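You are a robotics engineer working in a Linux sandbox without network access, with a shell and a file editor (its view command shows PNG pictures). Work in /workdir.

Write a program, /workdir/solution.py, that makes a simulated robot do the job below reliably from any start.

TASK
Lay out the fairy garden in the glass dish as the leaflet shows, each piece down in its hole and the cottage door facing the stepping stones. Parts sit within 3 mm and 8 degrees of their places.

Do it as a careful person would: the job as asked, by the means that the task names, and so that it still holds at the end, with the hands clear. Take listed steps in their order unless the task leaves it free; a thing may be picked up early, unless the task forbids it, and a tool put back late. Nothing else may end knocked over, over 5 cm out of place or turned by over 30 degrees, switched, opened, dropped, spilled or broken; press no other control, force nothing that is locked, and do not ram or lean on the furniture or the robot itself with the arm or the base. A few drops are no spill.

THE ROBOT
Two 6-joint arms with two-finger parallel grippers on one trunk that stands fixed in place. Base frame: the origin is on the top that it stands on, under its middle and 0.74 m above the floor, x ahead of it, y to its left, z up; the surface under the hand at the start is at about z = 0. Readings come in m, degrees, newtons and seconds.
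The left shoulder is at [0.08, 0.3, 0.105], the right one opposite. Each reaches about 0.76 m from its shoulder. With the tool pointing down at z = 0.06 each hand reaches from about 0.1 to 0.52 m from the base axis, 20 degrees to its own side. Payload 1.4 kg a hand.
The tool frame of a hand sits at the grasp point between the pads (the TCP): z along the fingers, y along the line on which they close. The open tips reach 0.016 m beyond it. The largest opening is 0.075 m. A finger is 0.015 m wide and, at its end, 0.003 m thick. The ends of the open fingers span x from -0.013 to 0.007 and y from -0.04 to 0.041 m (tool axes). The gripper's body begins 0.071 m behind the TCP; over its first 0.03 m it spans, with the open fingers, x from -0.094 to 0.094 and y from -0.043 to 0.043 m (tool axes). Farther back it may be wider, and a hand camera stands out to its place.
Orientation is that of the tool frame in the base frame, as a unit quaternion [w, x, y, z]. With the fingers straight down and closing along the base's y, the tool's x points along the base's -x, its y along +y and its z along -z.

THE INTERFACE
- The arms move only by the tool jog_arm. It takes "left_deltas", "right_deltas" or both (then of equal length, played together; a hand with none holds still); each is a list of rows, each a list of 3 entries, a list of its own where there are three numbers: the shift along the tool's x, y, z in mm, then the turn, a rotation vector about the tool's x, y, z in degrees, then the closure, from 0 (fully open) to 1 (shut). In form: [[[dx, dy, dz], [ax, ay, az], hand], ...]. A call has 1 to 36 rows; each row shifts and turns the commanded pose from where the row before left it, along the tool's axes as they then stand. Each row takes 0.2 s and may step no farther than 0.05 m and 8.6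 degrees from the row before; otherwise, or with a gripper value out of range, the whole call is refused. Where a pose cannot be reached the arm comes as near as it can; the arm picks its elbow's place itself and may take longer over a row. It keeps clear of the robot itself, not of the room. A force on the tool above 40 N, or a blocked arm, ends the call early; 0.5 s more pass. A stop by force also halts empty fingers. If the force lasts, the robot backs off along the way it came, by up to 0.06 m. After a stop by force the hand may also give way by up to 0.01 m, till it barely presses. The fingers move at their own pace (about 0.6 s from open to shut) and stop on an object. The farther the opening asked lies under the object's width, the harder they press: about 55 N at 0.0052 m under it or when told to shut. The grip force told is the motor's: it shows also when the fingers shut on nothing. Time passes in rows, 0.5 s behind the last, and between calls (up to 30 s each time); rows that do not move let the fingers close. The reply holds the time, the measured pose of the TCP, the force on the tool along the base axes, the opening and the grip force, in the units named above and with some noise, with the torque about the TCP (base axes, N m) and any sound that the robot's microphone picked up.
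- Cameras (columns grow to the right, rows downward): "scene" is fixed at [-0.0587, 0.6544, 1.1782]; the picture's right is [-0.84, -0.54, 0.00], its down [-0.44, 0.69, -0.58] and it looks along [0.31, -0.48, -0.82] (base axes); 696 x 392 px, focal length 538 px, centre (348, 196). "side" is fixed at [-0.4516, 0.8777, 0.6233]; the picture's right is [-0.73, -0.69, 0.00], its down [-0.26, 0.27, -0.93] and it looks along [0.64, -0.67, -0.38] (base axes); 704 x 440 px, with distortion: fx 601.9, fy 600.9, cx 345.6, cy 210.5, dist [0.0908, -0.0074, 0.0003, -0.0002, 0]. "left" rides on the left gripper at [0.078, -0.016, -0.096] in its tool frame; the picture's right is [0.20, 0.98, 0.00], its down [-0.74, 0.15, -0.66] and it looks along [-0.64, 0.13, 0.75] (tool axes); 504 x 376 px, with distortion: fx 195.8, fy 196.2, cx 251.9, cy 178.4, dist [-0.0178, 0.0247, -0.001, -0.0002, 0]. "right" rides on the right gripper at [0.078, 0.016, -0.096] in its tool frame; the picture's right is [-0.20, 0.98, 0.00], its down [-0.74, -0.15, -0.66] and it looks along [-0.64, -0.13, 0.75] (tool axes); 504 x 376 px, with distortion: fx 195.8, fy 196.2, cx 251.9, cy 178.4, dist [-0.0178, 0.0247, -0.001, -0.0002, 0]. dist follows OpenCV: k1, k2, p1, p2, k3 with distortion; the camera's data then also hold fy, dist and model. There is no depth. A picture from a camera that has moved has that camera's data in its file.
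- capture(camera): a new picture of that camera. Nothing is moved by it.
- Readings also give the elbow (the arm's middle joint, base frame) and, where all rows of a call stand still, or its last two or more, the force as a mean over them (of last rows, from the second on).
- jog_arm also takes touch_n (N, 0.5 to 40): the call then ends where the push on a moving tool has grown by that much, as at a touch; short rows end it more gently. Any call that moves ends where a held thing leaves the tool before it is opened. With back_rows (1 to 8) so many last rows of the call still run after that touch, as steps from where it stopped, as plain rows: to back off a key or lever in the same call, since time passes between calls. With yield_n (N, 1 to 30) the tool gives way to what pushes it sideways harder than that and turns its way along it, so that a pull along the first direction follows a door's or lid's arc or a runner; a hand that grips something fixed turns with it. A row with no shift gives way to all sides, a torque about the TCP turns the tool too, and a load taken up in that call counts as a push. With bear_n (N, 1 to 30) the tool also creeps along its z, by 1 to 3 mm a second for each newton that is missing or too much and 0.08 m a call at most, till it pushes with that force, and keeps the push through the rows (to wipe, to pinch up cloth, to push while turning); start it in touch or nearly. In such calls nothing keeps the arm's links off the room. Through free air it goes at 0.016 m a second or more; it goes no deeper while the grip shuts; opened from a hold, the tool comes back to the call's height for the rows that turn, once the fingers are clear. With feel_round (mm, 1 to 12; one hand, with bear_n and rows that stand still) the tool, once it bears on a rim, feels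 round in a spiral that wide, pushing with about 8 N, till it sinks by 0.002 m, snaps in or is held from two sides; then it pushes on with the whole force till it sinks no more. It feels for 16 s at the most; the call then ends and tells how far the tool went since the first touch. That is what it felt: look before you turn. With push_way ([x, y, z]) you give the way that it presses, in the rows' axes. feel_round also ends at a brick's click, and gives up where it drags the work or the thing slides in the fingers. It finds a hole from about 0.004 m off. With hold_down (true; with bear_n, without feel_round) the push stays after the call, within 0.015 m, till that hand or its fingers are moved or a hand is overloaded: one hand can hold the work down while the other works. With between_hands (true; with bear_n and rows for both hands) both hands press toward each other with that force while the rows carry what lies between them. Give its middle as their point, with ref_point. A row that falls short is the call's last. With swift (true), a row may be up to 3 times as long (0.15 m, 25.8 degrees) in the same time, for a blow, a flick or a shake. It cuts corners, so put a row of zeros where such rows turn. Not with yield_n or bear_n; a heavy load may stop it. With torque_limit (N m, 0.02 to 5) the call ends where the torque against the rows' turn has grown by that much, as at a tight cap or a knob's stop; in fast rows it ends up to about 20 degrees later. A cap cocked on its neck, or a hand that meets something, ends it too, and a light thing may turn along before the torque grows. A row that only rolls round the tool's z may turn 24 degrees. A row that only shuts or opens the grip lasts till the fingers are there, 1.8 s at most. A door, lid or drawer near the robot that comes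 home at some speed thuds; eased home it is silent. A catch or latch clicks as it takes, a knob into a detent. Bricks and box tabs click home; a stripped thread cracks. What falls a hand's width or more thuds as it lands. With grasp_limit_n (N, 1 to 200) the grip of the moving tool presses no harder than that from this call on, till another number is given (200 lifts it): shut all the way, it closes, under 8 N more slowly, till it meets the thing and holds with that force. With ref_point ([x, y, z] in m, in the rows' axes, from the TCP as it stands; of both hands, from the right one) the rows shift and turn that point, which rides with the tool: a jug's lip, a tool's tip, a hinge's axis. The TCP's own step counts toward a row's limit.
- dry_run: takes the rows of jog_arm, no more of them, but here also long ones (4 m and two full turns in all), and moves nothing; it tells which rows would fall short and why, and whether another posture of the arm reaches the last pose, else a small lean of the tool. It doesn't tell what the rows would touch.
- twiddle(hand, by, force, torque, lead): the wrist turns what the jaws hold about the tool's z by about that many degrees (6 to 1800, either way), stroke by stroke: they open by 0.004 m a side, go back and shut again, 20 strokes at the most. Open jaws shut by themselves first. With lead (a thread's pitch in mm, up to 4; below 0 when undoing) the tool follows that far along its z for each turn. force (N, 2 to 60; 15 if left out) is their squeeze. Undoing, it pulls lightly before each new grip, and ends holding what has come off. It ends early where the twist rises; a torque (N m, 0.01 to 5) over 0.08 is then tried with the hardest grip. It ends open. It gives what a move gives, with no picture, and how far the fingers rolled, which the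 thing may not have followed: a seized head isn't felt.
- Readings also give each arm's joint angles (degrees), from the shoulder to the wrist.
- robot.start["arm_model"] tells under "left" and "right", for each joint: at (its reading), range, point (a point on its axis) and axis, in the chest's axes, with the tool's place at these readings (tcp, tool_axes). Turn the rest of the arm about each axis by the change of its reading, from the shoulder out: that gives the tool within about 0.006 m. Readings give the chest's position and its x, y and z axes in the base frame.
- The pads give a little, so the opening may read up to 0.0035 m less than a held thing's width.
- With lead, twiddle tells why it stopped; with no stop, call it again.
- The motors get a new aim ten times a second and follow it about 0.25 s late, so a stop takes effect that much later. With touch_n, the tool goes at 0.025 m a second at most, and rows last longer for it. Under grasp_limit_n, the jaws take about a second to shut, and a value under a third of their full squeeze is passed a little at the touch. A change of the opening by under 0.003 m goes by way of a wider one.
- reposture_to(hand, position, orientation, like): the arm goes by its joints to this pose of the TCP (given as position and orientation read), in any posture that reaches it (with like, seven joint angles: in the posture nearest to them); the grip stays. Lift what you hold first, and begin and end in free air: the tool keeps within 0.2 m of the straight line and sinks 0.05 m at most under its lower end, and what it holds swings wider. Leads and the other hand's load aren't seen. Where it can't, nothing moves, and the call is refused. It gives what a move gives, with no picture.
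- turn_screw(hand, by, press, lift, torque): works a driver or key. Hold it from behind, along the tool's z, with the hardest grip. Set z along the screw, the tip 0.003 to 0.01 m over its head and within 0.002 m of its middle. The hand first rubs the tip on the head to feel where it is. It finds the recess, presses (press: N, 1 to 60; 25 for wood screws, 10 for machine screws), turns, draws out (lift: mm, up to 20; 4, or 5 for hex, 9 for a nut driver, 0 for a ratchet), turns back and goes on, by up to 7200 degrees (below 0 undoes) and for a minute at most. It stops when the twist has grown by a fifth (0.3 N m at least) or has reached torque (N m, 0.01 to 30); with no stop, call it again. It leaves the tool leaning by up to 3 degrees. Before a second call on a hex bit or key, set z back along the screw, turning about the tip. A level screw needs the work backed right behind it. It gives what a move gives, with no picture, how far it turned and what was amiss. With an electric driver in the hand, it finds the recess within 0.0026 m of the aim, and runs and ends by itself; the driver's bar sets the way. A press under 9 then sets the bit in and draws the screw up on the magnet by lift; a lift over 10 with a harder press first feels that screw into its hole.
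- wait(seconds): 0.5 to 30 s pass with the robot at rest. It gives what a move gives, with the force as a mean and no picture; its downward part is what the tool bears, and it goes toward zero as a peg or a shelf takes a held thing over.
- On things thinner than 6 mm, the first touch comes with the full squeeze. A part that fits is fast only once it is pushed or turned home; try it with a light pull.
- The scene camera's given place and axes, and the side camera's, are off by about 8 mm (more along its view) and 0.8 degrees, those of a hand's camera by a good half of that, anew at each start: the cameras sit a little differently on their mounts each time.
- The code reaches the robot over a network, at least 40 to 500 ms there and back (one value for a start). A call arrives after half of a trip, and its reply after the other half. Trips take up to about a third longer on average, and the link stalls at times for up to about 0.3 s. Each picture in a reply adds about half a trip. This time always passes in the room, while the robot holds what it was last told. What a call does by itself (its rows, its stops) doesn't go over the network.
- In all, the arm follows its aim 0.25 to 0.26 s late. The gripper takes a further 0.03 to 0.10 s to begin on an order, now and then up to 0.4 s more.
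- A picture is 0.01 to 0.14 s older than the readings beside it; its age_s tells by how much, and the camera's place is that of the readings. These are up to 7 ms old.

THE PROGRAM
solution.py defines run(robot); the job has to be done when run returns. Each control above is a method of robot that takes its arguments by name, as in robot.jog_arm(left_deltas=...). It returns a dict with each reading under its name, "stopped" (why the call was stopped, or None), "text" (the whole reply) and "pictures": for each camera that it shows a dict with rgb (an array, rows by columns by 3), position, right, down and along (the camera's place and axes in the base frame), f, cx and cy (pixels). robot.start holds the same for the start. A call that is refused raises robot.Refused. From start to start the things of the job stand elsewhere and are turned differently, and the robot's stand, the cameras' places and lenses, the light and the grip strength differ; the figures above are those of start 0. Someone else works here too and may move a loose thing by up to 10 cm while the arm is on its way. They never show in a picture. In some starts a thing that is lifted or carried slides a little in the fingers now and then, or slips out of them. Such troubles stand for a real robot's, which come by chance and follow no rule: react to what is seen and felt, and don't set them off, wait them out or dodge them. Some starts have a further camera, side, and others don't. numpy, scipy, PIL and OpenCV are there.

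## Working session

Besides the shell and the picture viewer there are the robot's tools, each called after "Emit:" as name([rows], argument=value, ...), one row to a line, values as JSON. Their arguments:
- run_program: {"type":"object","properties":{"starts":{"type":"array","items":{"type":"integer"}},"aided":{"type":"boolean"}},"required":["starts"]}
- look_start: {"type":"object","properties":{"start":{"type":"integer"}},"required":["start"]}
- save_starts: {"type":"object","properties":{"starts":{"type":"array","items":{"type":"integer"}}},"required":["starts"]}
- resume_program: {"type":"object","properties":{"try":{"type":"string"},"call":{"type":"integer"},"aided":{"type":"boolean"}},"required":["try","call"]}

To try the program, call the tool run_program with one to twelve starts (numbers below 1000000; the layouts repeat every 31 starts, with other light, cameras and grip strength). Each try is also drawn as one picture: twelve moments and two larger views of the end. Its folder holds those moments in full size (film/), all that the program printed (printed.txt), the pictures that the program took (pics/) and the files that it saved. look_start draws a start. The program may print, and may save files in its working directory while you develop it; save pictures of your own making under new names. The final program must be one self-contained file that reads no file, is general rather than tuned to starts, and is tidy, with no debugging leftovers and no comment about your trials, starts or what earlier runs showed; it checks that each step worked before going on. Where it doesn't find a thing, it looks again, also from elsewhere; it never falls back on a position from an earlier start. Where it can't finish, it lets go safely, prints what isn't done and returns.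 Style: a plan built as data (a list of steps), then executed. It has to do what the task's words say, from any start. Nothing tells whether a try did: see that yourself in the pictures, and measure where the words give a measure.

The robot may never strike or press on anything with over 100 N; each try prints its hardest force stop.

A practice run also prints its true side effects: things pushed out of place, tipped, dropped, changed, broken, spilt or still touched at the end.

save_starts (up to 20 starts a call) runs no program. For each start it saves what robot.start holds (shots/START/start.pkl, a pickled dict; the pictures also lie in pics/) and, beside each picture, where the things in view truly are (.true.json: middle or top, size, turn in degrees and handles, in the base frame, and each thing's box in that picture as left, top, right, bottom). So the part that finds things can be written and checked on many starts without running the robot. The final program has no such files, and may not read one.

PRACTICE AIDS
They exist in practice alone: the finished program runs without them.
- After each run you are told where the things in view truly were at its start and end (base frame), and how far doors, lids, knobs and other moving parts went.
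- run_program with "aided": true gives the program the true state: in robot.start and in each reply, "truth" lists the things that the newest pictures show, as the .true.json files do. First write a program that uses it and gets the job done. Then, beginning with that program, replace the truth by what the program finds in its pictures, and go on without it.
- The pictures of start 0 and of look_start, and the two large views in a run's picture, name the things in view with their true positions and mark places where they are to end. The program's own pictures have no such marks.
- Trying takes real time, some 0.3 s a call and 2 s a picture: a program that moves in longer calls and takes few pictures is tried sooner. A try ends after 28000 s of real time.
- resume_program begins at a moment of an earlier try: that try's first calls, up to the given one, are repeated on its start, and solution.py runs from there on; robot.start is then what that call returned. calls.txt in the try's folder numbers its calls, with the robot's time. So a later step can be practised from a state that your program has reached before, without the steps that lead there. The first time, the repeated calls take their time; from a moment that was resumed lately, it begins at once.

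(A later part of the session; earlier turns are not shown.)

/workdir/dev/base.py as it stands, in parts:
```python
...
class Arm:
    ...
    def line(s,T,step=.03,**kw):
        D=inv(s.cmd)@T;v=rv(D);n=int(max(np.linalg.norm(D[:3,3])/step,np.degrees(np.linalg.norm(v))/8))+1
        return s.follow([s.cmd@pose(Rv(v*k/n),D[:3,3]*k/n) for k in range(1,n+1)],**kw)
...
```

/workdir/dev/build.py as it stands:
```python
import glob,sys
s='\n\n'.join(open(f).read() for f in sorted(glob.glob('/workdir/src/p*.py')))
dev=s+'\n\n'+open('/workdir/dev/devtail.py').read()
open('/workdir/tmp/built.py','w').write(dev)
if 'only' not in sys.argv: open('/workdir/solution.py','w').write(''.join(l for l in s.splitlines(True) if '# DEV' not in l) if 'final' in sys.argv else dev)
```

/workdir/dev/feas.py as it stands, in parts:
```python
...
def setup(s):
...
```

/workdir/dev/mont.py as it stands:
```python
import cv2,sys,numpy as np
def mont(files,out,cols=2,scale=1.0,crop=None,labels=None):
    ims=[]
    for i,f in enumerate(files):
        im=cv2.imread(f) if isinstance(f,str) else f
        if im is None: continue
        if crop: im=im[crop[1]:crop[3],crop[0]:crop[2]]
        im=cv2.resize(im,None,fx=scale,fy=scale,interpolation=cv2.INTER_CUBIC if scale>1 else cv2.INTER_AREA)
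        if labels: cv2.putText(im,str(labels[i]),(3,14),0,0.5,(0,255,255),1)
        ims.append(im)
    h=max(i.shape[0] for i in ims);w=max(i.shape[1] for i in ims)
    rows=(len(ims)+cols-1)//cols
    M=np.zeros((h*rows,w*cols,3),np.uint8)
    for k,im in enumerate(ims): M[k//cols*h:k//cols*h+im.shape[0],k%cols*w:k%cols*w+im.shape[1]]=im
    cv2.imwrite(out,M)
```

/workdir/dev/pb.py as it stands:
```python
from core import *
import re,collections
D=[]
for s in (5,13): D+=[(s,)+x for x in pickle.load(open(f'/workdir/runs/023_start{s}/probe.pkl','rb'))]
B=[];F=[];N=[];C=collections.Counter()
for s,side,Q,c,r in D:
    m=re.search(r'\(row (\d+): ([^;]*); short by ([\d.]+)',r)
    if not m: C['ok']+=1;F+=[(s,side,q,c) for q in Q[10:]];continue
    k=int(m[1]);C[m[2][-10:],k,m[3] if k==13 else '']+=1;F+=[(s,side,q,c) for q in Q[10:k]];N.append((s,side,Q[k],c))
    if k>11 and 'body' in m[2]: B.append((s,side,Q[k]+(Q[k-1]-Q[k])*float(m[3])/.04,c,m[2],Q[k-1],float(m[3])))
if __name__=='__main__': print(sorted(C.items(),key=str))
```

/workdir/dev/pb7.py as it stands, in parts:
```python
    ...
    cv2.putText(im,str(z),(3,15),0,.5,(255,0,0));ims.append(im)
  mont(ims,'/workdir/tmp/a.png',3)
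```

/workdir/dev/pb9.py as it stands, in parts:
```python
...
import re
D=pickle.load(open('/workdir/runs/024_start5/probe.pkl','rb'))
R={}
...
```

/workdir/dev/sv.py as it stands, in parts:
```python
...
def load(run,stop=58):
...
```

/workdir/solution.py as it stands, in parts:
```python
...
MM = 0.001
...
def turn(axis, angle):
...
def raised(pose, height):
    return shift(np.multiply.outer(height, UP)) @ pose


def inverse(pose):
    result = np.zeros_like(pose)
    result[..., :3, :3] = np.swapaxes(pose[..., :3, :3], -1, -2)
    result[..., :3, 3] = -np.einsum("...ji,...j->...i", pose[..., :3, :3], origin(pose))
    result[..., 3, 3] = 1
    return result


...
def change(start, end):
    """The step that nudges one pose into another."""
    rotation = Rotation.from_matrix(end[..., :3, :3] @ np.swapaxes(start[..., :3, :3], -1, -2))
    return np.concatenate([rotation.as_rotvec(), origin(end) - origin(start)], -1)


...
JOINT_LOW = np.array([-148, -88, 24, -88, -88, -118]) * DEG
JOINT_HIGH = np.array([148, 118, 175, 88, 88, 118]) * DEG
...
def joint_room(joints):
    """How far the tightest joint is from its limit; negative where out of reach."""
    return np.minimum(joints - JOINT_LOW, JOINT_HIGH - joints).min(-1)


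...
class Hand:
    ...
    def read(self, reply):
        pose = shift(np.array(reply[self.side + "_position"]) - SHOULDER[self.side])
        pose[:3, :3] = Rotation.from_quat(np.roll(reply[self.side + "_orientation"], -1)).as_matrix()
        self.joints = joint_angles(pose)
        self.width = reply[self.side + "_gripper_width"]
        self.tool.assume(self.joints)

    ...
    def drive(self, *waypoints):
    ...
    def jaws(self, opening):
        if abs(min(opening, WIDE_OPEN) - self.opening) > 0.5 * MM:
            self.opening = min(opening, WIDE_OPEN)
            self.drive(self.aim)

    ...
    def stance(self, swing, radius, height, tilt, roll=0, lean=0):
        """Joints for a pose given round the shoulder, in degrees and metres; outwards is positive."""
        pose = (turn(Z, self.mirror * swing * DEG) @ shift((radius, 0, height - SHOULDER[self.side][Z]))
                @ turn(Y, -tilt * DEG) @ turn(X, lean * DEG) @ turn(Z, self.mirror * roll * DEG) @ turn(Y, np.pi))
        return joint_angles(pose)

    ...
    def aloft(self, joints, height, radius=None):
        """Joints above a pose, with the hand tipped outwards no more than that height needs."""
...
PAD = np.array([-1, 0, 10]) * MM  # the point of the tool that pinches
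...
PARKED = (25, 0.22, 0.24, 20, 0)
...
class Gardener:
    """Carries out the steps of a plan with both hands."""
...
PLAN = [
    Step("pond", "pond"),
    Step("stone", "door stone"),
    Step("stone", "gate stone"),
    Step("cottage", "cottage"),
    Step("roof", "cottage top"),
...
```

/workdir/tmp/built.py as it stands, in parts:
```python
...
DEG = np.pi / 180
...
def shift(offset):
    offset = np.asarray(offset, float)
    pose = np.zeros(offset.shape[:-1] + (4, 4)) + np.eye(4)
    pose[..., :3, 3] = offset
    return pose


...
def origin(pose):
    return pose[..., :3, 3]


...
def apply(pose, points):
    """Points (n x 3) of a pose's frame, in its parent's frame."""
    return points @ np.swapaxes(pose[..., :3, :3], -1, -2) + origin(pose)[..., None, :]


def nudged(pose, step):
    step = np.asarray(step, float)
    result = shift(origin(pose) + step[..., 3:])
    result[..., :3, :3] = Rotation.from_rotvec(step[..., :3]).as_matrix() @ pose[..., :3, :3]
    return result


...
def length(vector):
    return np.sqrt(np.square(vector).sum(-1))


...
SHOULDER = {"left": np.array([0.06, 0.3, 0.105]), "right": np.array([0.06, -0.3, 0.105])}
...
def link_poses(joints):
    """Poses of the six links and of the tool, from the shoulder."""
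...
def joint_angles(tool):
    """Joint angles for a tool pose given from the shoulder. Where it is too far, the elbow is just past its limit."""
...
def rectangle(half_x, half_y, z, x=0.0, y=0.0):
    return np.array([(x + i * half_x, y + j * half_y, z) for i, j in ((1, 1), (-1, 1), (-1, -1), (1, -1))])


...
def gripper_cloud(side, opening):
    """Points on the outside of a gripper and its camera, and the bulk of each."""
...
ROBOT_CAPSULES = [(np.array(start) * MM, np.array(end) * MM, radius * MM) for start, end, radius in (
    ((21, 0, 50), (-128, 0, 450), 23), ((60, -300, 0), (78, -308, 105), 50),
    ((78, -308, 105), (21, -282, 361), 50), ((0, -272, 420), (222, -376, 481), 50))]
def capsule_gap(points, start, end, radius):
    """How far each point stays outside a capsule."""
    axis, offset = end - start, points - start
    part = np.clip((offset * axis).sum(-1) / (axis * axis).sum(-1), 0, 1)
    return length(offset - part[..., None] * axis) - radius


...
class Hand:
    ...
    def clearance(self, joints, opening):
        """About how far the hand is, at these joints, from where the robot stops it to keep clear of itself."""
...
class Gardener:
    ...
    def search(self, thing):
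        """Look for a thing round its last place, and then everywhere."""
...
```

```bash
cd /workdir/dev && cat > pb10.py <<'E'
from pb2 import *
D2=pickle.load(open('/workdir/runs/024_start5/probe.pkl','rb'))
import collections
print(collections.Counter(re.sub(r'-?[\d.]+','N',d[3]) for d in D2 if d[0]=='right').most_common(8))
print([d[3] for d in D2 if d[4]==(270,0,26)])
ims=[]
for lo,hi in ((0,.025),(.025,.05),(.05,.08)):
    im=np.full((700,460,3),255,np.uint8)
    def px(p): return (int((p[0]+.05)*2000),int((.48-p[1])*2000))
    cv2.rectangle(im,px((.024,.2)),px((.096,.4)),(0,0,0));cv2.circle(im,px((.06,.3)),72,(0,0,0));cv2.circle(im,px((.108,.37)),14,(255,0,0))
    for items,col in ((F,(0,160,0)),(B,(0,0,255))):
        for i in items:
            T=shift(SHOULDER[i[1]])@link_poses(i[2])[-1];w=i[3][1]/2
            P=apply(T,np.array([(0,w,.016),(0,-w,.016)]))*(1,1 if i[1]=='left' else -1,1)
            if lo<P[:,2].min()<hi and P[0,1]>.12: cv2.line(im,px(P[0]),px(P[1]),col,1)
    ims.append(im)
cv2.imwrite('/workdir/tmp/a.png',np.hstack(ims))
E
python pb10.py
```

```text
[("right hand would fall short: row N, N, N (row N: the arm would meet the robot's body; short by N m and N degrees; no clear posture reaches the last pose from here)", 133), ("right hand would fall short: row N, N (row N: the arm would meet the robot's body; short by N m and N degrees; no clear posture reaches the last pose from here)", 123), ("right hand would fall short: row N, N (row N: the arm would meet the robot's body; short by N m and N degrees; no clear posture reaches the last pose from here; it does with the tool turned by [N, N, N] degrees about the base axes)", 32), ("right hand would fall short: row N, N, N (row N: the arm would meet the robot's body; short by N m and N degrees;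 no clear posture reaches the last pose from here; it does with the tool turned by [N, N, N] degrees about the base axes)", 30), ("right hand would fall short: row N, N, N, N (row N: the arm would meet the robot's body; short by N m and N degrees; no clear posture reaches the last pose from here)", 13), ("right hand would fall short: row N, N (row N: the arm would meet the robot's body; short by N m and N degrees; another posture of the arm reaches the last pose)", 12), ("right hand would fall short: row N, N, N, N (row N: the arm would meet the robot's body; short by N m and N degrees; no clear posture reaches the last pose from here; it does with the tool turned by [N, N, N] degrees about the base axes)", 3), ("right hand would fall short: row N, N, N, N, N (row N: the arm would meet the robot's body; short by N m and N degrees; no clear posture reaches the last pose from here)", 2)]
["right hand would fall short: row 12, 13 (row 12: the arm would meet the robot's body; short by 0.011 m and 0.0 degrees; no clear posture reaches the last pose from here)"]
```

View /workdir/tmp/a.png

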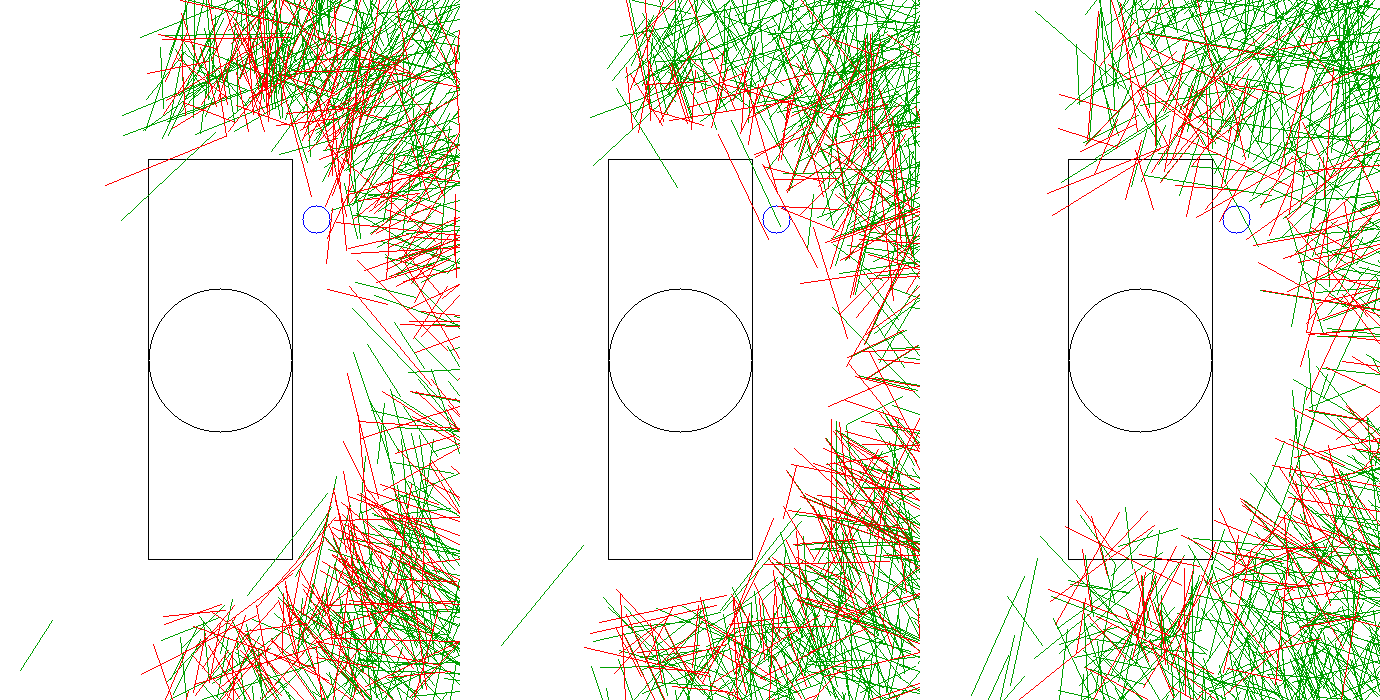

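```bash
cd /workdir/dev && cat > pb11.py <<'E'
from core import *
import re
D2=pickle.load(open('/workdir/runs/024_start5/probe.pkl','rb'))
for d in D2:
    if d[0]=='right' and ('another' in d[3] or 'turned by' in d[3]):
        m=re.search(r'turned by (\[.*\])',d[3]);s=''
        if m:
            T=nudged(link_poses(d[1][-1])[-1],np.r_[np.array(eval(m[1]))*DEG,0,0,0]);s=f"z {T[:3,2]} y {T[:3,1]} x {T[:3,0]} q {(joint_angles(T)/DEG).round()}"
        else: T=link_poses(d[1][-1])[-1];s=f"z {T[:3,2]} y {T[:3,1]} x {T[:3,0]} q {(joint_angles(T)/DEG).round()}"
        if not m or np.random.rand()<.3: print(d[4],re.search(r'short by [\d.]+',d[3])[0],m[1] if m else 'another',s)
E
python pb11.py
```

```text
(0, 10, -13) short by 0.021 [1.0, 15.0, 3.0] z [-0.42  0.23 -0.88] y [0.05 0.97 0.23] x [-0.9  -0.05  0.42] q [-35.   1. 140.  68.   3. -34.]
(0, 10, -26) short by 0.025 [-19.0, 19.0, 13.0] z [-0.51  0.07 -0.86] y [-0.05  0.99  0.11] x [-0.86 -0.1   0.5 ] q [-26.   2. 141.  66.  10. -28.]
(0, 20, 13) short by 0.029 [28.0, 0.0, -10.0] z [-0.33  0.29 -0.9 ] y [0.1  0.96 0.27] x [-0.94 -0.    0.34] q [-39.  -2. 140.  68.  -1. -37.]
(0, 20, -13) short by 0.021 another z [-0.33  0.22 -0.92] y [0.08 0.97 0.21] x [-0.94 -0.    0.34] q [-38.  -4. 141.  66.   1. -35.]
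(0, 20, -26) short by 0.024 another z [-0.31  0.44 -0.84] y [0.15 0.9  0.41] x [-0.94 -0.    0.34] q [-47.   6. 136.  70.  -4. -43.]
(0, 30, 0) short by 0.017 [9.0, 11.0, -5.0] z [-0.65  0.18 -0.74] y [0.1  0.98 0.15] x [-0.76 -0.02  0.65] q [-28.  16. 135.  71.   8. -22.]
(0, 30, -13) short by 0.02 another z [-0.49  0.22 -0.84] y [0.11 0.97 0.19] x [-0.87  0.    0.5 ] q [-33.   6. 138.  68.   5. -29.]
(0, 40, -13) short by 0.019 another z [-0.63  0.22 -0.75] y [0.14 0.97 0.17] x [-0.77 -0.    0.64] q [-31.  17. 134.  71.   7. -23.]
(0, 50, 0) short by 0.017 another z [-0.77  0.   -0.64] y [0. 1. 0.] x [-0.64 -0.    0.77] q [-19.  24. 134.  71.  14. -13.]
(0, 50, 39) short by 0.022 [-14.0, 23.0, -12.0] z [-0.84 -0.55 -0.06] y [-0.48  0.78 -0.4 ] x [-0.27  0.31  0.91] q [  3.  58. 128.  80.  30.  22.]
(15, 30, 0) short by 0.025 [6.0, 13.0, -5.0] z [-0.67  0.01 -0.74] y [-0.16  0.98  0.15] x [-0.72 -0.22  0.65] q [-18.  14. 138.  69.  12. -26.]
(15, 30, -13) short by 0.016 another z [-0.53  0.09 -0.84] y [-0.14  0.97  0.19] x [-0.84 -0.22  0.5 ] q [-24.   4. 140.  68.   8. -33.]
(15, 40, 13) short by 0.032 [7.0, 23.0, -17.0] z [-0.87 -0.09 -0.48] y [-0.13  0.99  0.05] x [-0.48 -0.11  0.87] q [-13.  34. 132.  74.  16. -13.]
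(15, 40, -13) short by 0.015 another z [-0.66  0.06 -0.75] y [-0.11  0.98  0.17] x [-0.74 -0.2   0.64] q [-21.  14. 137.  69.  10. -27.]
(15, 50, 0) short by 0.028 [-4.0, 14.0, 0.0] z [-0.87 -0.24 -0.43] y [-0.26  0.97 -0.  ] x [-0.42 -0.11  0.9 ] q [ -7.  37. 132.  74.  20. -10.]
(30, 40, -13) short by 0.018 another z [-0.65 -0.12 -0.75] y [-0.36  0.92  0.17] x [-0.66 -0.38  0.64] q [-10.  11. 141.  68.  14. -31.]
(30, 50, 13) short by 0.006 [-2.0, 23.0, -19.0] z [-0.88 -0.34 -0.32] y [-0.37  0.93  0.03] x [-0.28 -0.15  0.95] q [ -1.  43. 132.  75.  21.  -9.]
(30, 50, -13) short by 0.019 another z [-0.76 -0.18 -0.63] y [-0.34  0.93  0.14] x [-0.56 -0.32  0.77] q [ -7.  22. 137.  70.  16. -24.]
(45, 50, 0) short by 0.02 [-5.0, 25.0, -16.0] z [-0.88 -0.38 -0.28] y [-0.44  0.88  0.19] x [-0.18 -0.29  0.94] q [  2.  45. 133.  75.  20. -17.]
(300, 30, -26) short by 0.03 [27.0, 8.0, 11.0] z [-0.08  0.9  -0.42] y [0.89 0.25 0.38] x [-0.45  0.34  0.83] q [-72.  41. 122.  82. -11. -19.]
(315, 10, -39) short by 0.03 [19.0, 14.0, 19.0] z [-0.05  0.82 -0.57] y [0.62 0.47 0.62] x [-0.78  0.33  0.53] q [-70.  29. 127.  78. -14. -40.]
(315, 30, -26) short by 0.03 [4.0, 23.0, 19.0] z [-0.5   0.59 -0.63] y [0.69 0.71 0.12] x [-0.52  0.37  0.77] q [-52.  28. 127.  76.   2. -10.]
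(315, 40, 0) short by 0.024 [2.0, 13.0, 7.0] z [-0.67  0.41 -0.62] y [ 0.6   0.79 -0.12] x [-0.44  0.46  0.77] q [-42.  28. 127.  75.   8.   2.]
(330, 20, 0) short by 0.006 [15.0, 26.0, 0.0] z [-0.66  0.38 -0.64] y [ 0.5   0.87 -0.  ] x [-0.56  0.32  0.77] q [-40.  26. 129.  75.   7.  -6.]
(330, 20, -26) short by 0.028 [9.0, 11.0, 6.0] z [-0.26  0.64 -0.72] y [0.58 0.7  0.41] x [-0.77  0.32  0.56] q [-58.  19. 130.  74.  -7. -29.]
(330, 30, 13) short by 0.014 [12.0, 27.0, -6.0] z [-0.84  0.26 -0.48] y [ 0.39  0.9  -0.19] x [-0.38  0.35  0.86] q [-32.  36. 126.  78.  13.   5.]
(330, 30, 39) short by 0.014 [-22.0, 13.0, 15.0] z [-0.62 -0.72 -0.32] y [-0.23  0.55 -0.8 ] x [-0.75  0.43  0.5 ] q [ 10.  36. 138.  73.  37.  43.]
(330, 40, 0) short by 0.021 another z [-0.56  0.32 -0.77] y [0.5  0.87 0.  ] x [-0.66  0.38  0.64] q [-40.  16. 132.  71.   6.  -8.]
(330, 40, 13) short by 0.005 [-3.0, 14.0, 5.0] z [-0.82  0.02 -0.57] y [ 0.22  0.93 -0.29] x [-0.52  0.37  0.77] q [-24.  29. 130.  74.  18.   8.]
(330, 40, 39) short by 0.013 [-7.0, 13.0, 2.0] z [-0.85 -0.38 -0.37] y [-0.11  0.81 -0.58] x [-0.52  0.45  0.73] q [ -7.  38. 132.  75.  28.  26.]
(345, 0, -13) short by 0.028 [8.0, 28.0, 7.0] z [-0.43  0.32 -0.84] y [0.25 0.94 0.23] x [-0.87  0.11  0.48] q [-41.   6. 137.  69.   2. -29.]
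(345, 10, -26) short by 0.027 another z [-0.04  0.46 -0.89] y [0.31 0.85 0.43] x [-0.95  0.25  0.17] q [-60.  -2. 139.  68. -11. -46.]
(345, 20, -13) short by 0.022 [5.0, 14.0, 3.0] z [-0.49  0.36 -0.79] y [0.33 0.92 0.21] x [-0.81  0.16  0.57] q [-41.  13. 134.  71.   3. -24.]
(345, 20, -26) short by 0.026 another z [-0.18  0.5  -0.84] y [0.38 0.83 0.41] x [-0.91  0.24  0.34] q [-56.   6. 136.  70.  -8. -38.]
(345, 30, 0) short by 0.024 [4.0, 14.0, 0.0] z [-0.68  0.18 -0.71] y [0.26 0.97 0.  ] x [-0.69  0.18  0.7 ] q [-30.  19. 133.  71.  10. -11.]
(345, 30, 13) short by 0.018 [4.0, 29.0, -6.0] z [-0.88  0.03 -0.48] y [ 0.15  0.97 -0.2 ] x [-0.46  0.25  0.85] q [-22.  35. 129.  76.  17.   3.]
(345, 30, -13) short by 0.022 [5.0, 14.0, 3.0] z [-0.62  0.38 -0.69] y [0.36 0.91 0.19] x [-0.7   0.13  0.7 ] q [-38.  23. 130.  74.   5. -19.]
(345, 40, 39) short by 0.039 [-20.0, 22.0, 3.0] z [-0.76 -0.64 -0.12] y [-0.45  0.64 -0.62] x [-0.48  0.42  0.77] q [  6.  52. 131.  78.  34.  34.]
```

```bash
cd /workdir && python dev/build.py final && cat >> solution.py <<'E'


import pickle,re
def run(robot):
    g=Gardener(robot,PLAN)
    for h in g.hands: h.drive(h.aloft(h.joints,0.17),h.stance(*PARKED))
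    h=g.hands[1];f=open('probe.txt','w')
    def dry(T,d):
        Q=joint_angles(shift(-SHOULDER[h.side])@shift(np.outer([.08,.04,0],d))@T)
        if not joint_room(Q).min()>1*DEG: return 'jl'
        V=raised(T,.13-T[2,3]);V[0,3]=.25;m=joint_angles(shift(-SHOULDER[h.side])@V)
        m[5]=Q[0,5];m=np.clip(m,JOINT_LOW+.05,JOINT_HIGH-.05)
        Q=np.vstack([np.linspace(h.aim,m,7)[:-1],np.linspace(m,Q[0],6)[:-1],Q])
        P=link_poses(Q)[-1];st=change(np.eye(4),inverse(P[:-1])@P[1:]);c=1-h.opening/.075
        r=robot.dry_run(**{h.side+'_deltas':[[(x[3:]/MM).tolist(),(x[:3]/DEG).tolist(),c] for x in st]})['text']
        m=re.search(r'\(row (\d+): ([^;]*); short by ([\d.]+)',r)
        return 'OK' if not m else f"{m[1]}/{float(m[3])*1000:.0f}"+('A' if 'another' in r else '')
    for w in (.031,.022):
        h.jaws(w)
        for yaw,pitch,s in ((0,45,0),(0,60,0),(0,30,-13),(345,45,0),(330,45,0),(15,55,0)):
            print(w,yaw,pitch,s,[(x,dry(shift((x*MM,-.372,.015))@turn(Z,yaw*DEG)@turn(Y,np.pi+pitch*DEG)@turn(X,s*DEG)@shift(-PAD),(1,0,0))) for x in (92,96,99,102,105,108,111,114)],file=f)
    for yaw,pitch,s in ((270,45,0),(270,60,0),(270,30,0)):
        print('y',yaw,pitch,s,[(y,dry(shift((.06,-y*MM,.015))@turn(Z,yaw*DEG)@turn(Y,np.pi+pitch*DEG)@turn(X,s*DEG)@shift(-PAD),(0,-1,0))) for y in (400,405,410,415,420,425,430)],file=f)
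    f.close()
E
```

```text
(no output)
```

Emit:
run_program(starts=[5], aided=true)

```text
start 5: the program ran to its end; ended at 26 s after 105 calls; force stops 0; side effects: none; picture: runs/025_start5/film.png
truly, at the start (base frame, m): planting dish middle [0.255, 0.1, 0.028], turned -90.0 degrees; stepping stone middle [0.148, 0.336, 0.008], turned -147.0 degrees; stepping stone middle [0.255, 0.44, 0.008], turned -58.0 degrees; toy pond middle [0.406, 0.207, 0.008], turned 178.0 degrees; moss plug middle [0.156, 0.453, 0.018], turned 169.0 degrees; toy cottage middle [0.115, 0.158, 0.021], turned 71.0 degrees; button fern middle [0.396, 0.112, 0.041], turned -63.0 degrees; button fern middle [0.347, 0.406, 0.041], turned -38.0 degrees; red toadstool middle [0.172, -0.124, 0.023], turned -51.0 degrees; red toadstool middle [0.186, -0.227, 0.023], turned 180.0 degrees; yellow toadstool middle [0.408, 0.04, 0.023], turned 110.0 degrees; picket fence middle [0.282, -0.227, 0.03], turned -30.0 degrees; picket fence middle [0.264, -0.257, 0.03], turned -30.0 degrees; cottage roof middle [0.033, -0.12, 0.021], turned -130.0 degrees; chimney pot middle [0.108, -0.37, 0.01], turned 49.0 degrees; glass tube middle [0.345, -0.397, 0.066], turned -90.0 degrees
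truly, at the end (base frame, m): planting dish middle [0.255, 0.1, 0.028], turned -90.0 degrees; stepping stone middle [0.148, 0.336, 0.008], turned -147.0 degrees; stepping stone middle [0.255, 0.44, 0.008], turned -58.0 degrees; toy pond middle [0.406, 0.207, 0.008], turned 178.0 degrees; moss plug middle [0.156, 0.453, 0.018], turned 169.0 degrees; toy cottage middle [0.115, 0.158, 0.021], turned 71.0 degrees; button fern middle [0.396, 0.112, 0.041], turned -63.0 degrees; button fern middle [0.347, 0.406, 0.041], turned -38.0 degrees; red toadstool middle [0.172, -0.124, 0.023], turned -51.0 degrees; red toadstool middle [0.186, -0.227, 0.023], turned 180.0 degrees; yellow toadstool middle [0.408, 0.04, 0.023], turned 110.0 degrees; picket fence middle [0.282, -0.227, 0.03], turned -30.0 degrees; picket fence middle [0.264, -0.257, 0.03], turned -30.0 degrees; cottage roof middle [0.033, -0.12, 0.021], turned -130.0 degrees; chimney pot middle [0.108, -0.37, 0.01], turned 49.0 degrees; glass tube middle [0.345, -0.397, 0.066], turned -90.0 degrees
```

```bash
cd /workdir && cat runs/025_start5/probe.txt
```

```text
0.031 0 45 0 [(92, '13/20'), (96, '13/16'), (99, '13/14'), (102, '13/10'), (105, '13/7'), (108, '13/4'), (111, 'OK'), (114, 'OK')]
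0.031 0 60 0 [(92, 'OK'), (96, 'OK'), (99, 'OK'), (102, 'OK'), (105, 'OK'), (108, 'jl'), (111, 'jl'), (114, 'jl')]
0.031 0 30 -13 [(92, '13/10'), (96, '13/5'), (99, 'OK'), (102, 'OK'), (105, 'OK'), (108, 'OK'), (111, 'OK'), (114, 'OK')]
0.031 345 45 0 [(92, '13/10'), (96, '13/6'), (99, 'OK'), (102, 'OK'), (105, 'OK'), (108, 'OK'), (111, 'OK'), (114, 'OK')]
0.031 330 45 0 [(92, '13/7'), (96, '13/4'), (99, 'OK'), (102, 'OK'), (105, 'OK'), (108, 'OK'), (111, 'OK'), (114, 'OK')]
0.031 15 55 0 [(92, '13/18'), (96, '13/14'), (99, '13/10'), (102, '13/8'), (105, '13/4'), (108, 'OK'), (111, 'OK'), (114, 'OK')]
0.022 0 45 0 [(92, '13/20'), (96, '13/16'), (99, '13/14'), (102, '13/10'), (105, '13/7'), (108, '13/4'), (111, 'OK'), (114, 'OK')]
0.022 0 60 0 [(92, 'OK'), (96, 'OK'), (99, 'OK'), (102, 'OK'), (105, 'OK'), (108, 'jl'), (111, 'jl'), (114, 'jl')]
0.022 0 30 -13 [(92, '13/10'), (96, '13/6'), (99, 'OK'), (102, 'OK'), (105, 'OK'), (108, 'OK'), (111, 'OK'), (114, 'OK')]
0.022 345 45 0 [(92, '13/10'), (96, '13/6'), (99, 'OK'), (102, 'OK'), (105, 'OK'), (108, 'OK'), (111, 'OK'), (114, 'OK')]
0.022 330 45 0 [(92, '13/7'), (96, '13/4'), (99, 'OK'), (102, 'OK'), (105, 'OK'), (108, 'OK'), (111, 'OK'), (114, 'OK')]
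0.022 15 55 0 [(92, '13/18'), (96, '13/14'), (99, '13/10'), (102, '13/8'), (105, '13/4'), (108, 'OK'), (111, 'OK'), (114, 'OK')]
y 270 45 0 [(400, '13/5'), (405, 'OK'), (410, 'OK'), (415, 'OK'), (420, 'jl'), (425, 'jl'), (430, 'jl')]
y 270 60 0 [(400, 'jl'), (405, 'jl'), (410, 'jl'), (415, 'jl'), (420, 'jl'), (425, 'jl'), (430, 'jl')]
y 270 30 0 [(400, '13/12'), (405, '13/6'), (410, 'OK'), (415, 'OK'), (420, 'OK'), (425, 'OK'), (430, 'OK')]
```

```bash
cd /workdir && python - <<'E'
s=open('solution.py').read()
s=s[:s.index("    for w in (.031,.022):")]+'''
    def lim(y,z,yaw,pitch):
        for x in (90,55):
            r=dry(shift((x*MM,-y*MM,z*MM))@turn(Z,yaw*DEG)@turn(Y,np.pi+pitch*DEG)@shift(-PAD),(1,0,0))
            if r=='jl': return ' jl'
            if r!='OK':
                a,b=r.strip('A').split('/');return '%3d'%(x+40*(13-int(a))+int(b)) if int(a)>11 else ' --'
        return ' ok'
    for w,yaw,pitch in ((.031,0,40),(.07,0,40),(.031,340,40)):
        h.jaws(w);print(w,yaw,pitch,list(range(330,460,10)),file=f)
        for z in range(85,0,-10): print('%3d'%z,*[lim(y,z,yaw,pitch) for y in range(330,460,10)],file=f)
    f.close()
'''
open('solution.py','w').write(s)
E
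```

```text
(no output)
```

Emit:
run_program(starts=[5], aided=true)

```text
start 5: the program ran to its end; ended at 76 s after 378 calls; force stops 0; side effects: none; picture: runs/026_start5/film.png
truly, at the start (base frame, m): planting dish middle [0.255, 0.1, 0.028], turned -90.0 degrees; stepping stone middle [0.148, 0.336, 0.008], turned -147.0 degrees; stepping stone middle [0.255, 0.44, 0.008], turned -58.0 degrees; toy pond middle [0.406, 0.207, 0.008], turned 178.0 degrees; moss plug middle [0.156, 0.453, 0.018], turned 169.0 degrees; toy cottage middle [0.115, 0.158, 0.021], turned 71.0 degrees; button fern middle [0.396, 0.112, 0.041], turned -63.0 degrees; button fern middle [0.347, 0.406, 0.041], turned -38.0 degrees; red toadstool middle [0.172, -0.124, 0.023], turned -51.0 degrees; red toadstool middle [0.186, -0.227, 0.023], turned 180.0 degrees; yellow toadstool middle [0.408, 0.04, 0.023], turned 110.0 degrees; picket fence middle [0.282, -0.227, 0.03], turned -30.0 degrees; picket fence middle [0.264, -0.257, 0.03], turned -30.0 degrees; cottage roof middle [0.033, -0.12, 0.021], turned -130.0 degrees; chimney pot middle [0.108, -0.37, 0.01], turned 49.0 degrees; glass tube middle [0.345, -0.397, 0.066], turned -90.0 degrees
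truly, at the end (base frame, m): planting dish middle [0.255, 0.1, 0.028], turned -90.0 degrees; stepping stone middle [0.148, 0.336, 0.008], turned -147.0 degrees; stepping stone middle [0.255, 0.44, 0.008], turned -58.0 degrees; toy pond middle [0.406, 0.207, 0.008], turned 178.0 degrees; moss plug middle [0.156, 0.453, 0.018], turned 169.0 degrees; toy cottage middle [0.115, 0.158, 0.021], turned 71.0 degrees; button fern middle [0.396, 0.112, 0.041], turned -63.0 degrees; button fern middle [0.347, 0.406, 0.041], turned -38.0 degrees; red toadstool middle [0.172, -0.124, 0.023], turned -51.0 degrees; red toadstool middle [0.186, -0.227, 0.023], turned 180.0 degrees; yellow toadstool middle [0.408, 0.04, 0.023], turned 110.0 degrees; picket fence middle [0.282, -0.227, 0.03], turned -30.0 degrees; picket fence middle [0.264, -0.257, 0.03], turned -30.0 degrees; cottage roof middle [0.033, -0.12, 0.021], turned -130.0 degrees; chimney pot middle [0.108, -0.37, 0.01], turned 49.0 degrees; glass tube middle [0.345, -0.397, 0.066], turned -90.0 degrees
```

```bash
cd /workdir && cat runs/026_start5/probe.txt
```

```text
0.031 0 40 [330, 340, 350, 360, 370, 380, 390, 400, 410, 420, 430, 440, 450]
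 85  jl  jl  jl  jl  jl  jl  jl  jl  jl  jl  jl  jl  jl
 75  jl  jl  jl  jl  97  78  68  ok  ok  ok  ok  ok  ok
 65 135 130 124 117 105 102 102 100  95  88  ok  ok  ok
 55 136 130 126 120 111 114 114 111 106  96  81  ok  ok
 45 138 130 127 122 112 114 114 111 106  97  82  ok  ok
 35 138 134 129 124 114 114 114 111 106  97  82  ok  ok
 25 138 134 129 124 117 107 107 105 100  95  79  ok  ok
 15 139 136 130 127 121 112  99  96  96  88  76  61  ok
  5 141 138 134 130 125 116 102  91  90  83  74  61  ok
0.07 0 40 [330, 340, 350, 360, 370, 380, 390, 400, 410, 420, 430, 440, 450]
 85  jl  jl  jl  jl  jl  jl  jl  jl  jl  jl  jl  jl  jl
 75  jl  jl  jl  jl 117 107  94  83  70  ok  ok  ok  ok
 65 135 130 124 117 111 102 101 102 102  99  94  87  ok
 55 136 130 126 120 109 107 111 114 112 110 105  96  78
 45 138 130 127 122 112 107 111 114 114 110 105  96  80
 35 138 134 129 124 114 107 111 114 114 110 106  96  80
 25 138 134 129 124 117 107 105 107 106 105 100  94  79
 15 139 136 130 127 121 112  97  99  99  97  95  89  77
  5 141 138 134 130 125 116 102  91  92  92  90  84  74
0.031 340 40 [330, 340, 350, 360, 370, 380, 390, 400, 410, 420, 430, 440, 450]
 85  jl  jl  jl  jl  jl  jl  jl  jl  jl  jl  jl  jl  jl
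 75  jl  jl  jl  jl  jl  jl  jl  jl  jl  jl  jl  jl  jl
 65 130 129 124 112 105  99  96  94  jl  jl  jl  jl  jl
 55 130 130 125 119 116 111 107 105 101  92  76  ok  ok
 45 130 130 126 119 116 111 107 105 101  92  76  ok  ok
 35 130 130 126 119 116 111 107 105 101  92  78  ok  ok
 25 130 130 126 117 109 104 101  99  94  84  62  ok  ok
 15 134 130 127 120 111 103  92  89  84  75  ok  ok  ok
  5 135 134 130 124 114 105  94  80  75  66  ok  ok  ok
```

```bash
cd /workdir/dev && cat > pf.py <<'E'
from pb import *
from scipy.optimize import least_squares
items=[(b[1],b[2],b[3][1],1) for b in B]+[(f[1],f[2],f[3][1],0) for f in F]
for side,Q,c,r,_,_ in pickle.load(open('/workdir/runs/024_start5/probe.pkl','rb')):
    m=re.search(r'\(row (\d+): ([^;]*); short by ([\d.]+)',r)
    k=int(m[1]) if m else 14
    items+=[(side,q,c[1],0) for q in Q[9:k]]
    if m and k>11 and 'body' in m[2]: items.append((side,Q[k]+(Q[k-1]-Q[k])*min(float(m[3])/.03,1),c[1],1))
L=open('/workdir/runs/026_start5/probe.txt').read().splitlines()
for l in L:
    w=l.split()
    if '[' in l: op,yaw,pitch=map(float,w[:3]);continue
    for y,x in zip(range(330,460,10),w[1:]):
        if x.isdigit() or x=='ok':
            T=shift(np.array([55 if x=='ok' else int(x),-y,int(w[0])])*MM-SHOULDER['right'])@turn(Z,yaw*DEG)@turn(Y,np.pi+pitch*DEG)@shift(-PAD)
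            items.append(('right',joint_angles(T),op,int(x!='ok')))
def prep(sub=slice(None,None,-2)):
    P=[];Fr=[]
    for side,q,w,_ in items:
        Ls=[shift(SHOULDER[side])@l for l in link_poses(q)];M=np.diag([1,1 if side=='left' else -1,1,1.])
        p=apply(M@Ls[-1],gripper_cloud(side,round(w*1000))[0][sub]);P.append([p]+[apply(inverse(M@Ls[k]@M),p) for k in (0,1)])
    return np.array(P,np.float32).transpose(1,0,2,3)*1000
lab=np.array([i[3] for i in items],bool)
if __name__=='__main__':
    from feas import setup
    r,W,H=setup(0);H={h.side:h for h in H}
    c=np.array([H[s].clearance(q[None],w)[0] for s,q,w,_ in items])*1000
    t=np.array([(origin(link_poses(q)[-1])+SHOULDER[s])*(1,1 if s=='left' else -1,1) for s,q,w,_ in items])
    for nm,k in (('base',t[:,1]>.14),('mast',t[:,1]<.14)):
        print(nm,(k&lab).sum(),(k&~lab).sum(),np.percentile(c[k&lab],[0,5,25,50,75,95,99,100]),np.percentile(c[k&~lab],[0,1,5]))
    pickle.dump((c,t),open('/workdir/tmp/pf.pkl','wb'))
E
python pf.py
cat > pf2.py <<'E'
from pf import *
c0,t=pickle.load(open('/workdir/tmp/pf.pkl','rb'))
k=(t[:,1]>.14)&(lab|(c0<30));P=prep()[:,k];y=lab[k];print(P.shape,y.sum())
pts=gripper_cloud('left',40)[0];n=len(pts);part=np.r_[np.zeros(n-102,int),np.ones(60,int),np.full(30,2),np.full(12,3)];part[(part==0)&(pts[:,2]<-.012)]=4;part=part[::-2]
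def sd(d): return length(np.maximum(d,0))+np.minimum(d.max(-1),0)
A=P[0]-(60,300,0);A[...,1]=abs(A[...,1]);A=A.astype(np.float32);P[1:,...,1]=abs(P[1:,...,1])
f=np.float32
# rounded boxes: middle, half sides, radius
def rb(p,v): return sd(abs(p-f(v[:3]))-f(abs(v[3:6])))-f(v[6])
def model(x,frames):
    return np.array([(rb(A if fr==0 else P[fr],v)-f(np.r_[0,x[-4:]][part])).min(1) for fr,v in zip(frames,x[:-4].reshape(-1,7))])
def fit(frames,x0,free):
    x0=np.array(x0,float);idx=np.flatnonzero(free)
    def full(z): x=x0.copy();x[idx]=z;return x
    def res(z):
        c=model(full(z),frames).min(0);return np.r_[np.where(y,c,np.minimum(c+2,0)),(z-x0[idx])*.05]
    r=least_squares(res,x0[idx],loss='soft_l1',f_scale=2,max_nfev=25,jac=lambda z:(lambda r0:np.array([(res(z+e*.3)-r0)/.3 for e in np.eye(len(z))]).T)(res(z)));x=full(r.x)
    M=model(x,frames);c=M.min(0);print('cost',round(r.cost),np.percentile(c[y],[0,1,5,25,50,75,95,99,100]),np.percentile(c[~y],[0,1,5]),x[-4:])
    for j,(fr,v) in enumerate(zip(frames,x[:-4].reshape(-1,7))): s=y&(M.argmin(0)==j);print(fr,v.round(1),s.sum(),c[s].std() if s.any() else 0)
    return x
if __name__=='__main__':
  S=[0,67,43,.1,.1,.1,43, 0,0,30,.1,.1,20,45, 10,0,-5,10,10,10,35, 0,0,130,3,3,130,40, 0,0,0,0]
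  fit([0,0,1,2],S,[0,1,1,0,0,0,1, 0,0,0,0,0,0,1, 1,0,1,1,1,1,1, 1,0,0,1,1,1,1, 0,0,0,0])
  fit([0,0,1,2],S,[0,1,1,0,0,0,1, 0,0,0,0,0,0,1, 1,0,1,1,1,1,1, 1,0,0,1,1,1,1, 1,1,1,1])
E
time python pf2.py
```

```text
base 1179 4457 [-22.39  -7.07  -1.65   1.58   3.81   8.25  13.06  24.23] [-16.71  -3.72   1.76]
mast 310 2404 [-14.61  -7.71  -1.08   3.29   6.62  15.69  24.24  29.74] [-15.43  -6.58   1.7 ]
(3, 3371, 129, 3) 1179
cost 6056 [-25.3  -12.9   -6.75  -2.3    0.26   2.63   7.86  14.2   34.01] [-21.11  -8.5   -1.93] [0. 0. 0. 0.]
0 [ 0.  78.6 36.7  0.1  0.1  0.1 38.9] 470 5.5419493
0 [ 0.   0.  30.   0.1  0.1 20.  45. ] 0 0
1 [ 8.3  0.  -4.1  8.3 -0.   1.  52.7] 270 4.440925
2 [  4.6   0.  130.    8.5   7.2 150.6  28.9] 439 4.984136
cost 5201 [-13.68  -9.09  -5.72  -2.11   0.14   2.76   7.52  13.97  37.33] [-12.68  -5.47  -1.4 ] [-12.1    0.     1.01   5.58]
0 [ 0.  73.9 35.7  0.1  0.1  0.1 39.6] 516 5.169987
0 [ 0.   0.  30.   0.1  0.1 20.  45. ] 0 0
1 [ 3.3  0.  -7.5  3.3 -0.1  0.5 55. ] 62 3.3656194
2 [ -0.    0.  130.    2.9   1.4 139.2  38.9] 601 4.2554035
real	1m13.925s
user	1m12.085s
sys	0m0.209s
```

```bash
cd /workdir/dev && cat > pf3.py <<'E'
import pf2
from pf2 import *
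def rc(p,v):
    d=p-f(v[:3]);return sd(np.stack([length(d[...,:2])-f(abs(v[3])),abs(d[...,2])-f(abs(v[5]))],-1))-f(v[6])
pf2.rb=rc
S=[0,67,45,38,0,6,7, 0,0,30,30,0,30,15, 8,0,-4,20,0,20,33, 0,0,130,5,0,135,35, 0,0,0,0]
fit([0,0,1,2],S,[0,1,1,1,0,1,1, 0,0,0,1,0,0,0, 1,0,1,1,0,1,1, 1,0,0,0,0,1,1, 0,0,0,0])
x=fit([0,0,1,2],S,[0,1,1,1,0,1,1, 0,0,0,1,0,0,0, 1,0,1,1,0,1,1, 1,0,0,0,0,1,1, 1,1,1,1])
E
time python pf3.py
```

```text
(3, 3371, 129, 3) 1179
cost 4365 [-23.69 -11.74  -4.74  -1.44  -0.05   1.87   7.76  14.88  32.33] [-19.14  -4.75  -0.93] [0. 0. 0. 0.]
0 [ 0.  68.9 45.5 38.5  0.   5.9  7.7] 529 3.896178
0 [ 0.  0. 30. 30.  0. 30. 15.] 0 0
1 [19.8  0.   0.2 -0.1  0.  -0.1 49.5] 379 4.4486423
2 [ -0.4   0.  130.    5.    0.  135.   37.3] 271 5.252411
cost 3611 [-12.54  -5.69  -4.25  -1.33  -0.08   1.68   7.43  14.4   32.61] [-10.99  -3.72  -0.74] [-13.29  -0.02   3.45   2.44]
0 [ 0.  69.1 45.  46.4  0.  16.6 -2.6] 551 3.5841618
0 [ 0.  0. 30. 30.  0. 30. 15.] 0 0
1 [22.9  0.  -3.9 -0.   0.   4.9 44.7] 358 3.0729027
2 [  0.6   0.  130.    5.    0.  138.7  32.9] 270 5.2331157
real	1m37.253s
user	1m34.715s
sys	0m0.258s
```

```bash
cd /workdir/dev && cat > pf4.py <<'E'
from pf import *
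c0,t=pickle.load(open('/workdir/tmp/pf.pkl','rb'))
k=(t[:,1]<.14)&(lab|(c0<30));P=prep()[0,k].astype(float);y=lab[k];side=np.array([i[0]=='left' for i in items])[k]
FA=np.array([[(origin(link_poses(q)[2])*(1-u)+origin(link_poses(q)[3])*u+SHOULDER[s])*(1,1 if s=='left' else -1,1) for u in np.linspace(0,1,9)] for s,q,w,_ in items])[k]*1000
def puck(p,v): return np.maximum(length(p[...,:2]-(v[0],0))-v[1],abs(p[...,2]-v[2])-v[3])
def model(x): 
    a,b=np.array([x[8],0,50]),np.array([x[9],0,450])
    return np.array([puck(P,x[:4]).min(1),puck(P,x[4:8]).min(1),capsule_gap(P,a,b,x[10]).min(1),capsule_gap(FA,a,b,x[10]).min(1)-x[11],np.min([capsule_gap(P,np.array(a)*1000,np.array(b)*1000,r*1000).min(1) for a,b,r in ROBOT_CAPSULES[1:]]+[puck(P-(0,231,0),(60,46,45,14)).min(1)],0)])
for x0 in ([0,54,20,30, 0,40,60,15, 21,-128,23,50],[0,54,35,15, 10,35,70,15, 21,-128,23,50]):
  x0=np.array(x0,float)
  def res(x): c=model(x).min(0);return np.r_[np.where(y,c,np.minimum(c+2,0)),(x-x0)*.05]
  r=least_squares(res,x0,loss='soft_l1',f_scale=2,max_nfev=30,diff_step=None);x=r.x;M=model(x);c=M.min(0)
  print(r.cost,x,np.percentile(c[y],[0,1,5,25,50,75,95,99,100]),np.percentile(c[~y],[0,1,5]))
  for j in range(len(M)): s=y&(M.argmin(0)==j);print(j,s.sum(),c[s].std() if s.any() else 0,np.median(c[s&side]) if (s&side).any() else '',np.median(c[s&~side]) if (s&~side).any() else '')
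E
python pf4.py
```

```text
3040.3937752481806 [   0.83   53.81   19.27   29.27    0.88   37.65   67.52   22.52   23.56 -119.27   20.31   34.86] [-14.16 -10.29  -6.21  -1.29   0.28   6.07  21.57  42.89  54.23] [-17.26  -5.46  -0.38]
0 106 3.798048375912053 -0.2902354300104122 0.703956385325732
1 70 7.476545805789951 -0.9424180750453459 0.6034235282245497
2 108 9.591192643213482 -0.724002389184685 3.769828246896351
3 0 0  
4 26 18.115797158424474 4.452541450145112 4.039897918701172
3035.3336906715003 [   1.03   53.68   33.77   14.87    2.17   36.06   74.28   19.28   22.73 -119.96   20.26   36.09] [-13.7   -9.53  -5.47  -1.19   0.19   6.26  21.34  42.89  54.23] [-16.61  -5.33  -0.17]
0 112 3.7204809966423285 -0.33532502464486136 0.7363003264126036
1 76 8.073376682456173 -0.6231633065610254 -0.5071923824796158
2 96 9.586518271330164 -0.7208301181925556 4.5651977860395405
3 0 0  
4 26 18.115797158424474 4.452541450145112 4.039897918701172
```

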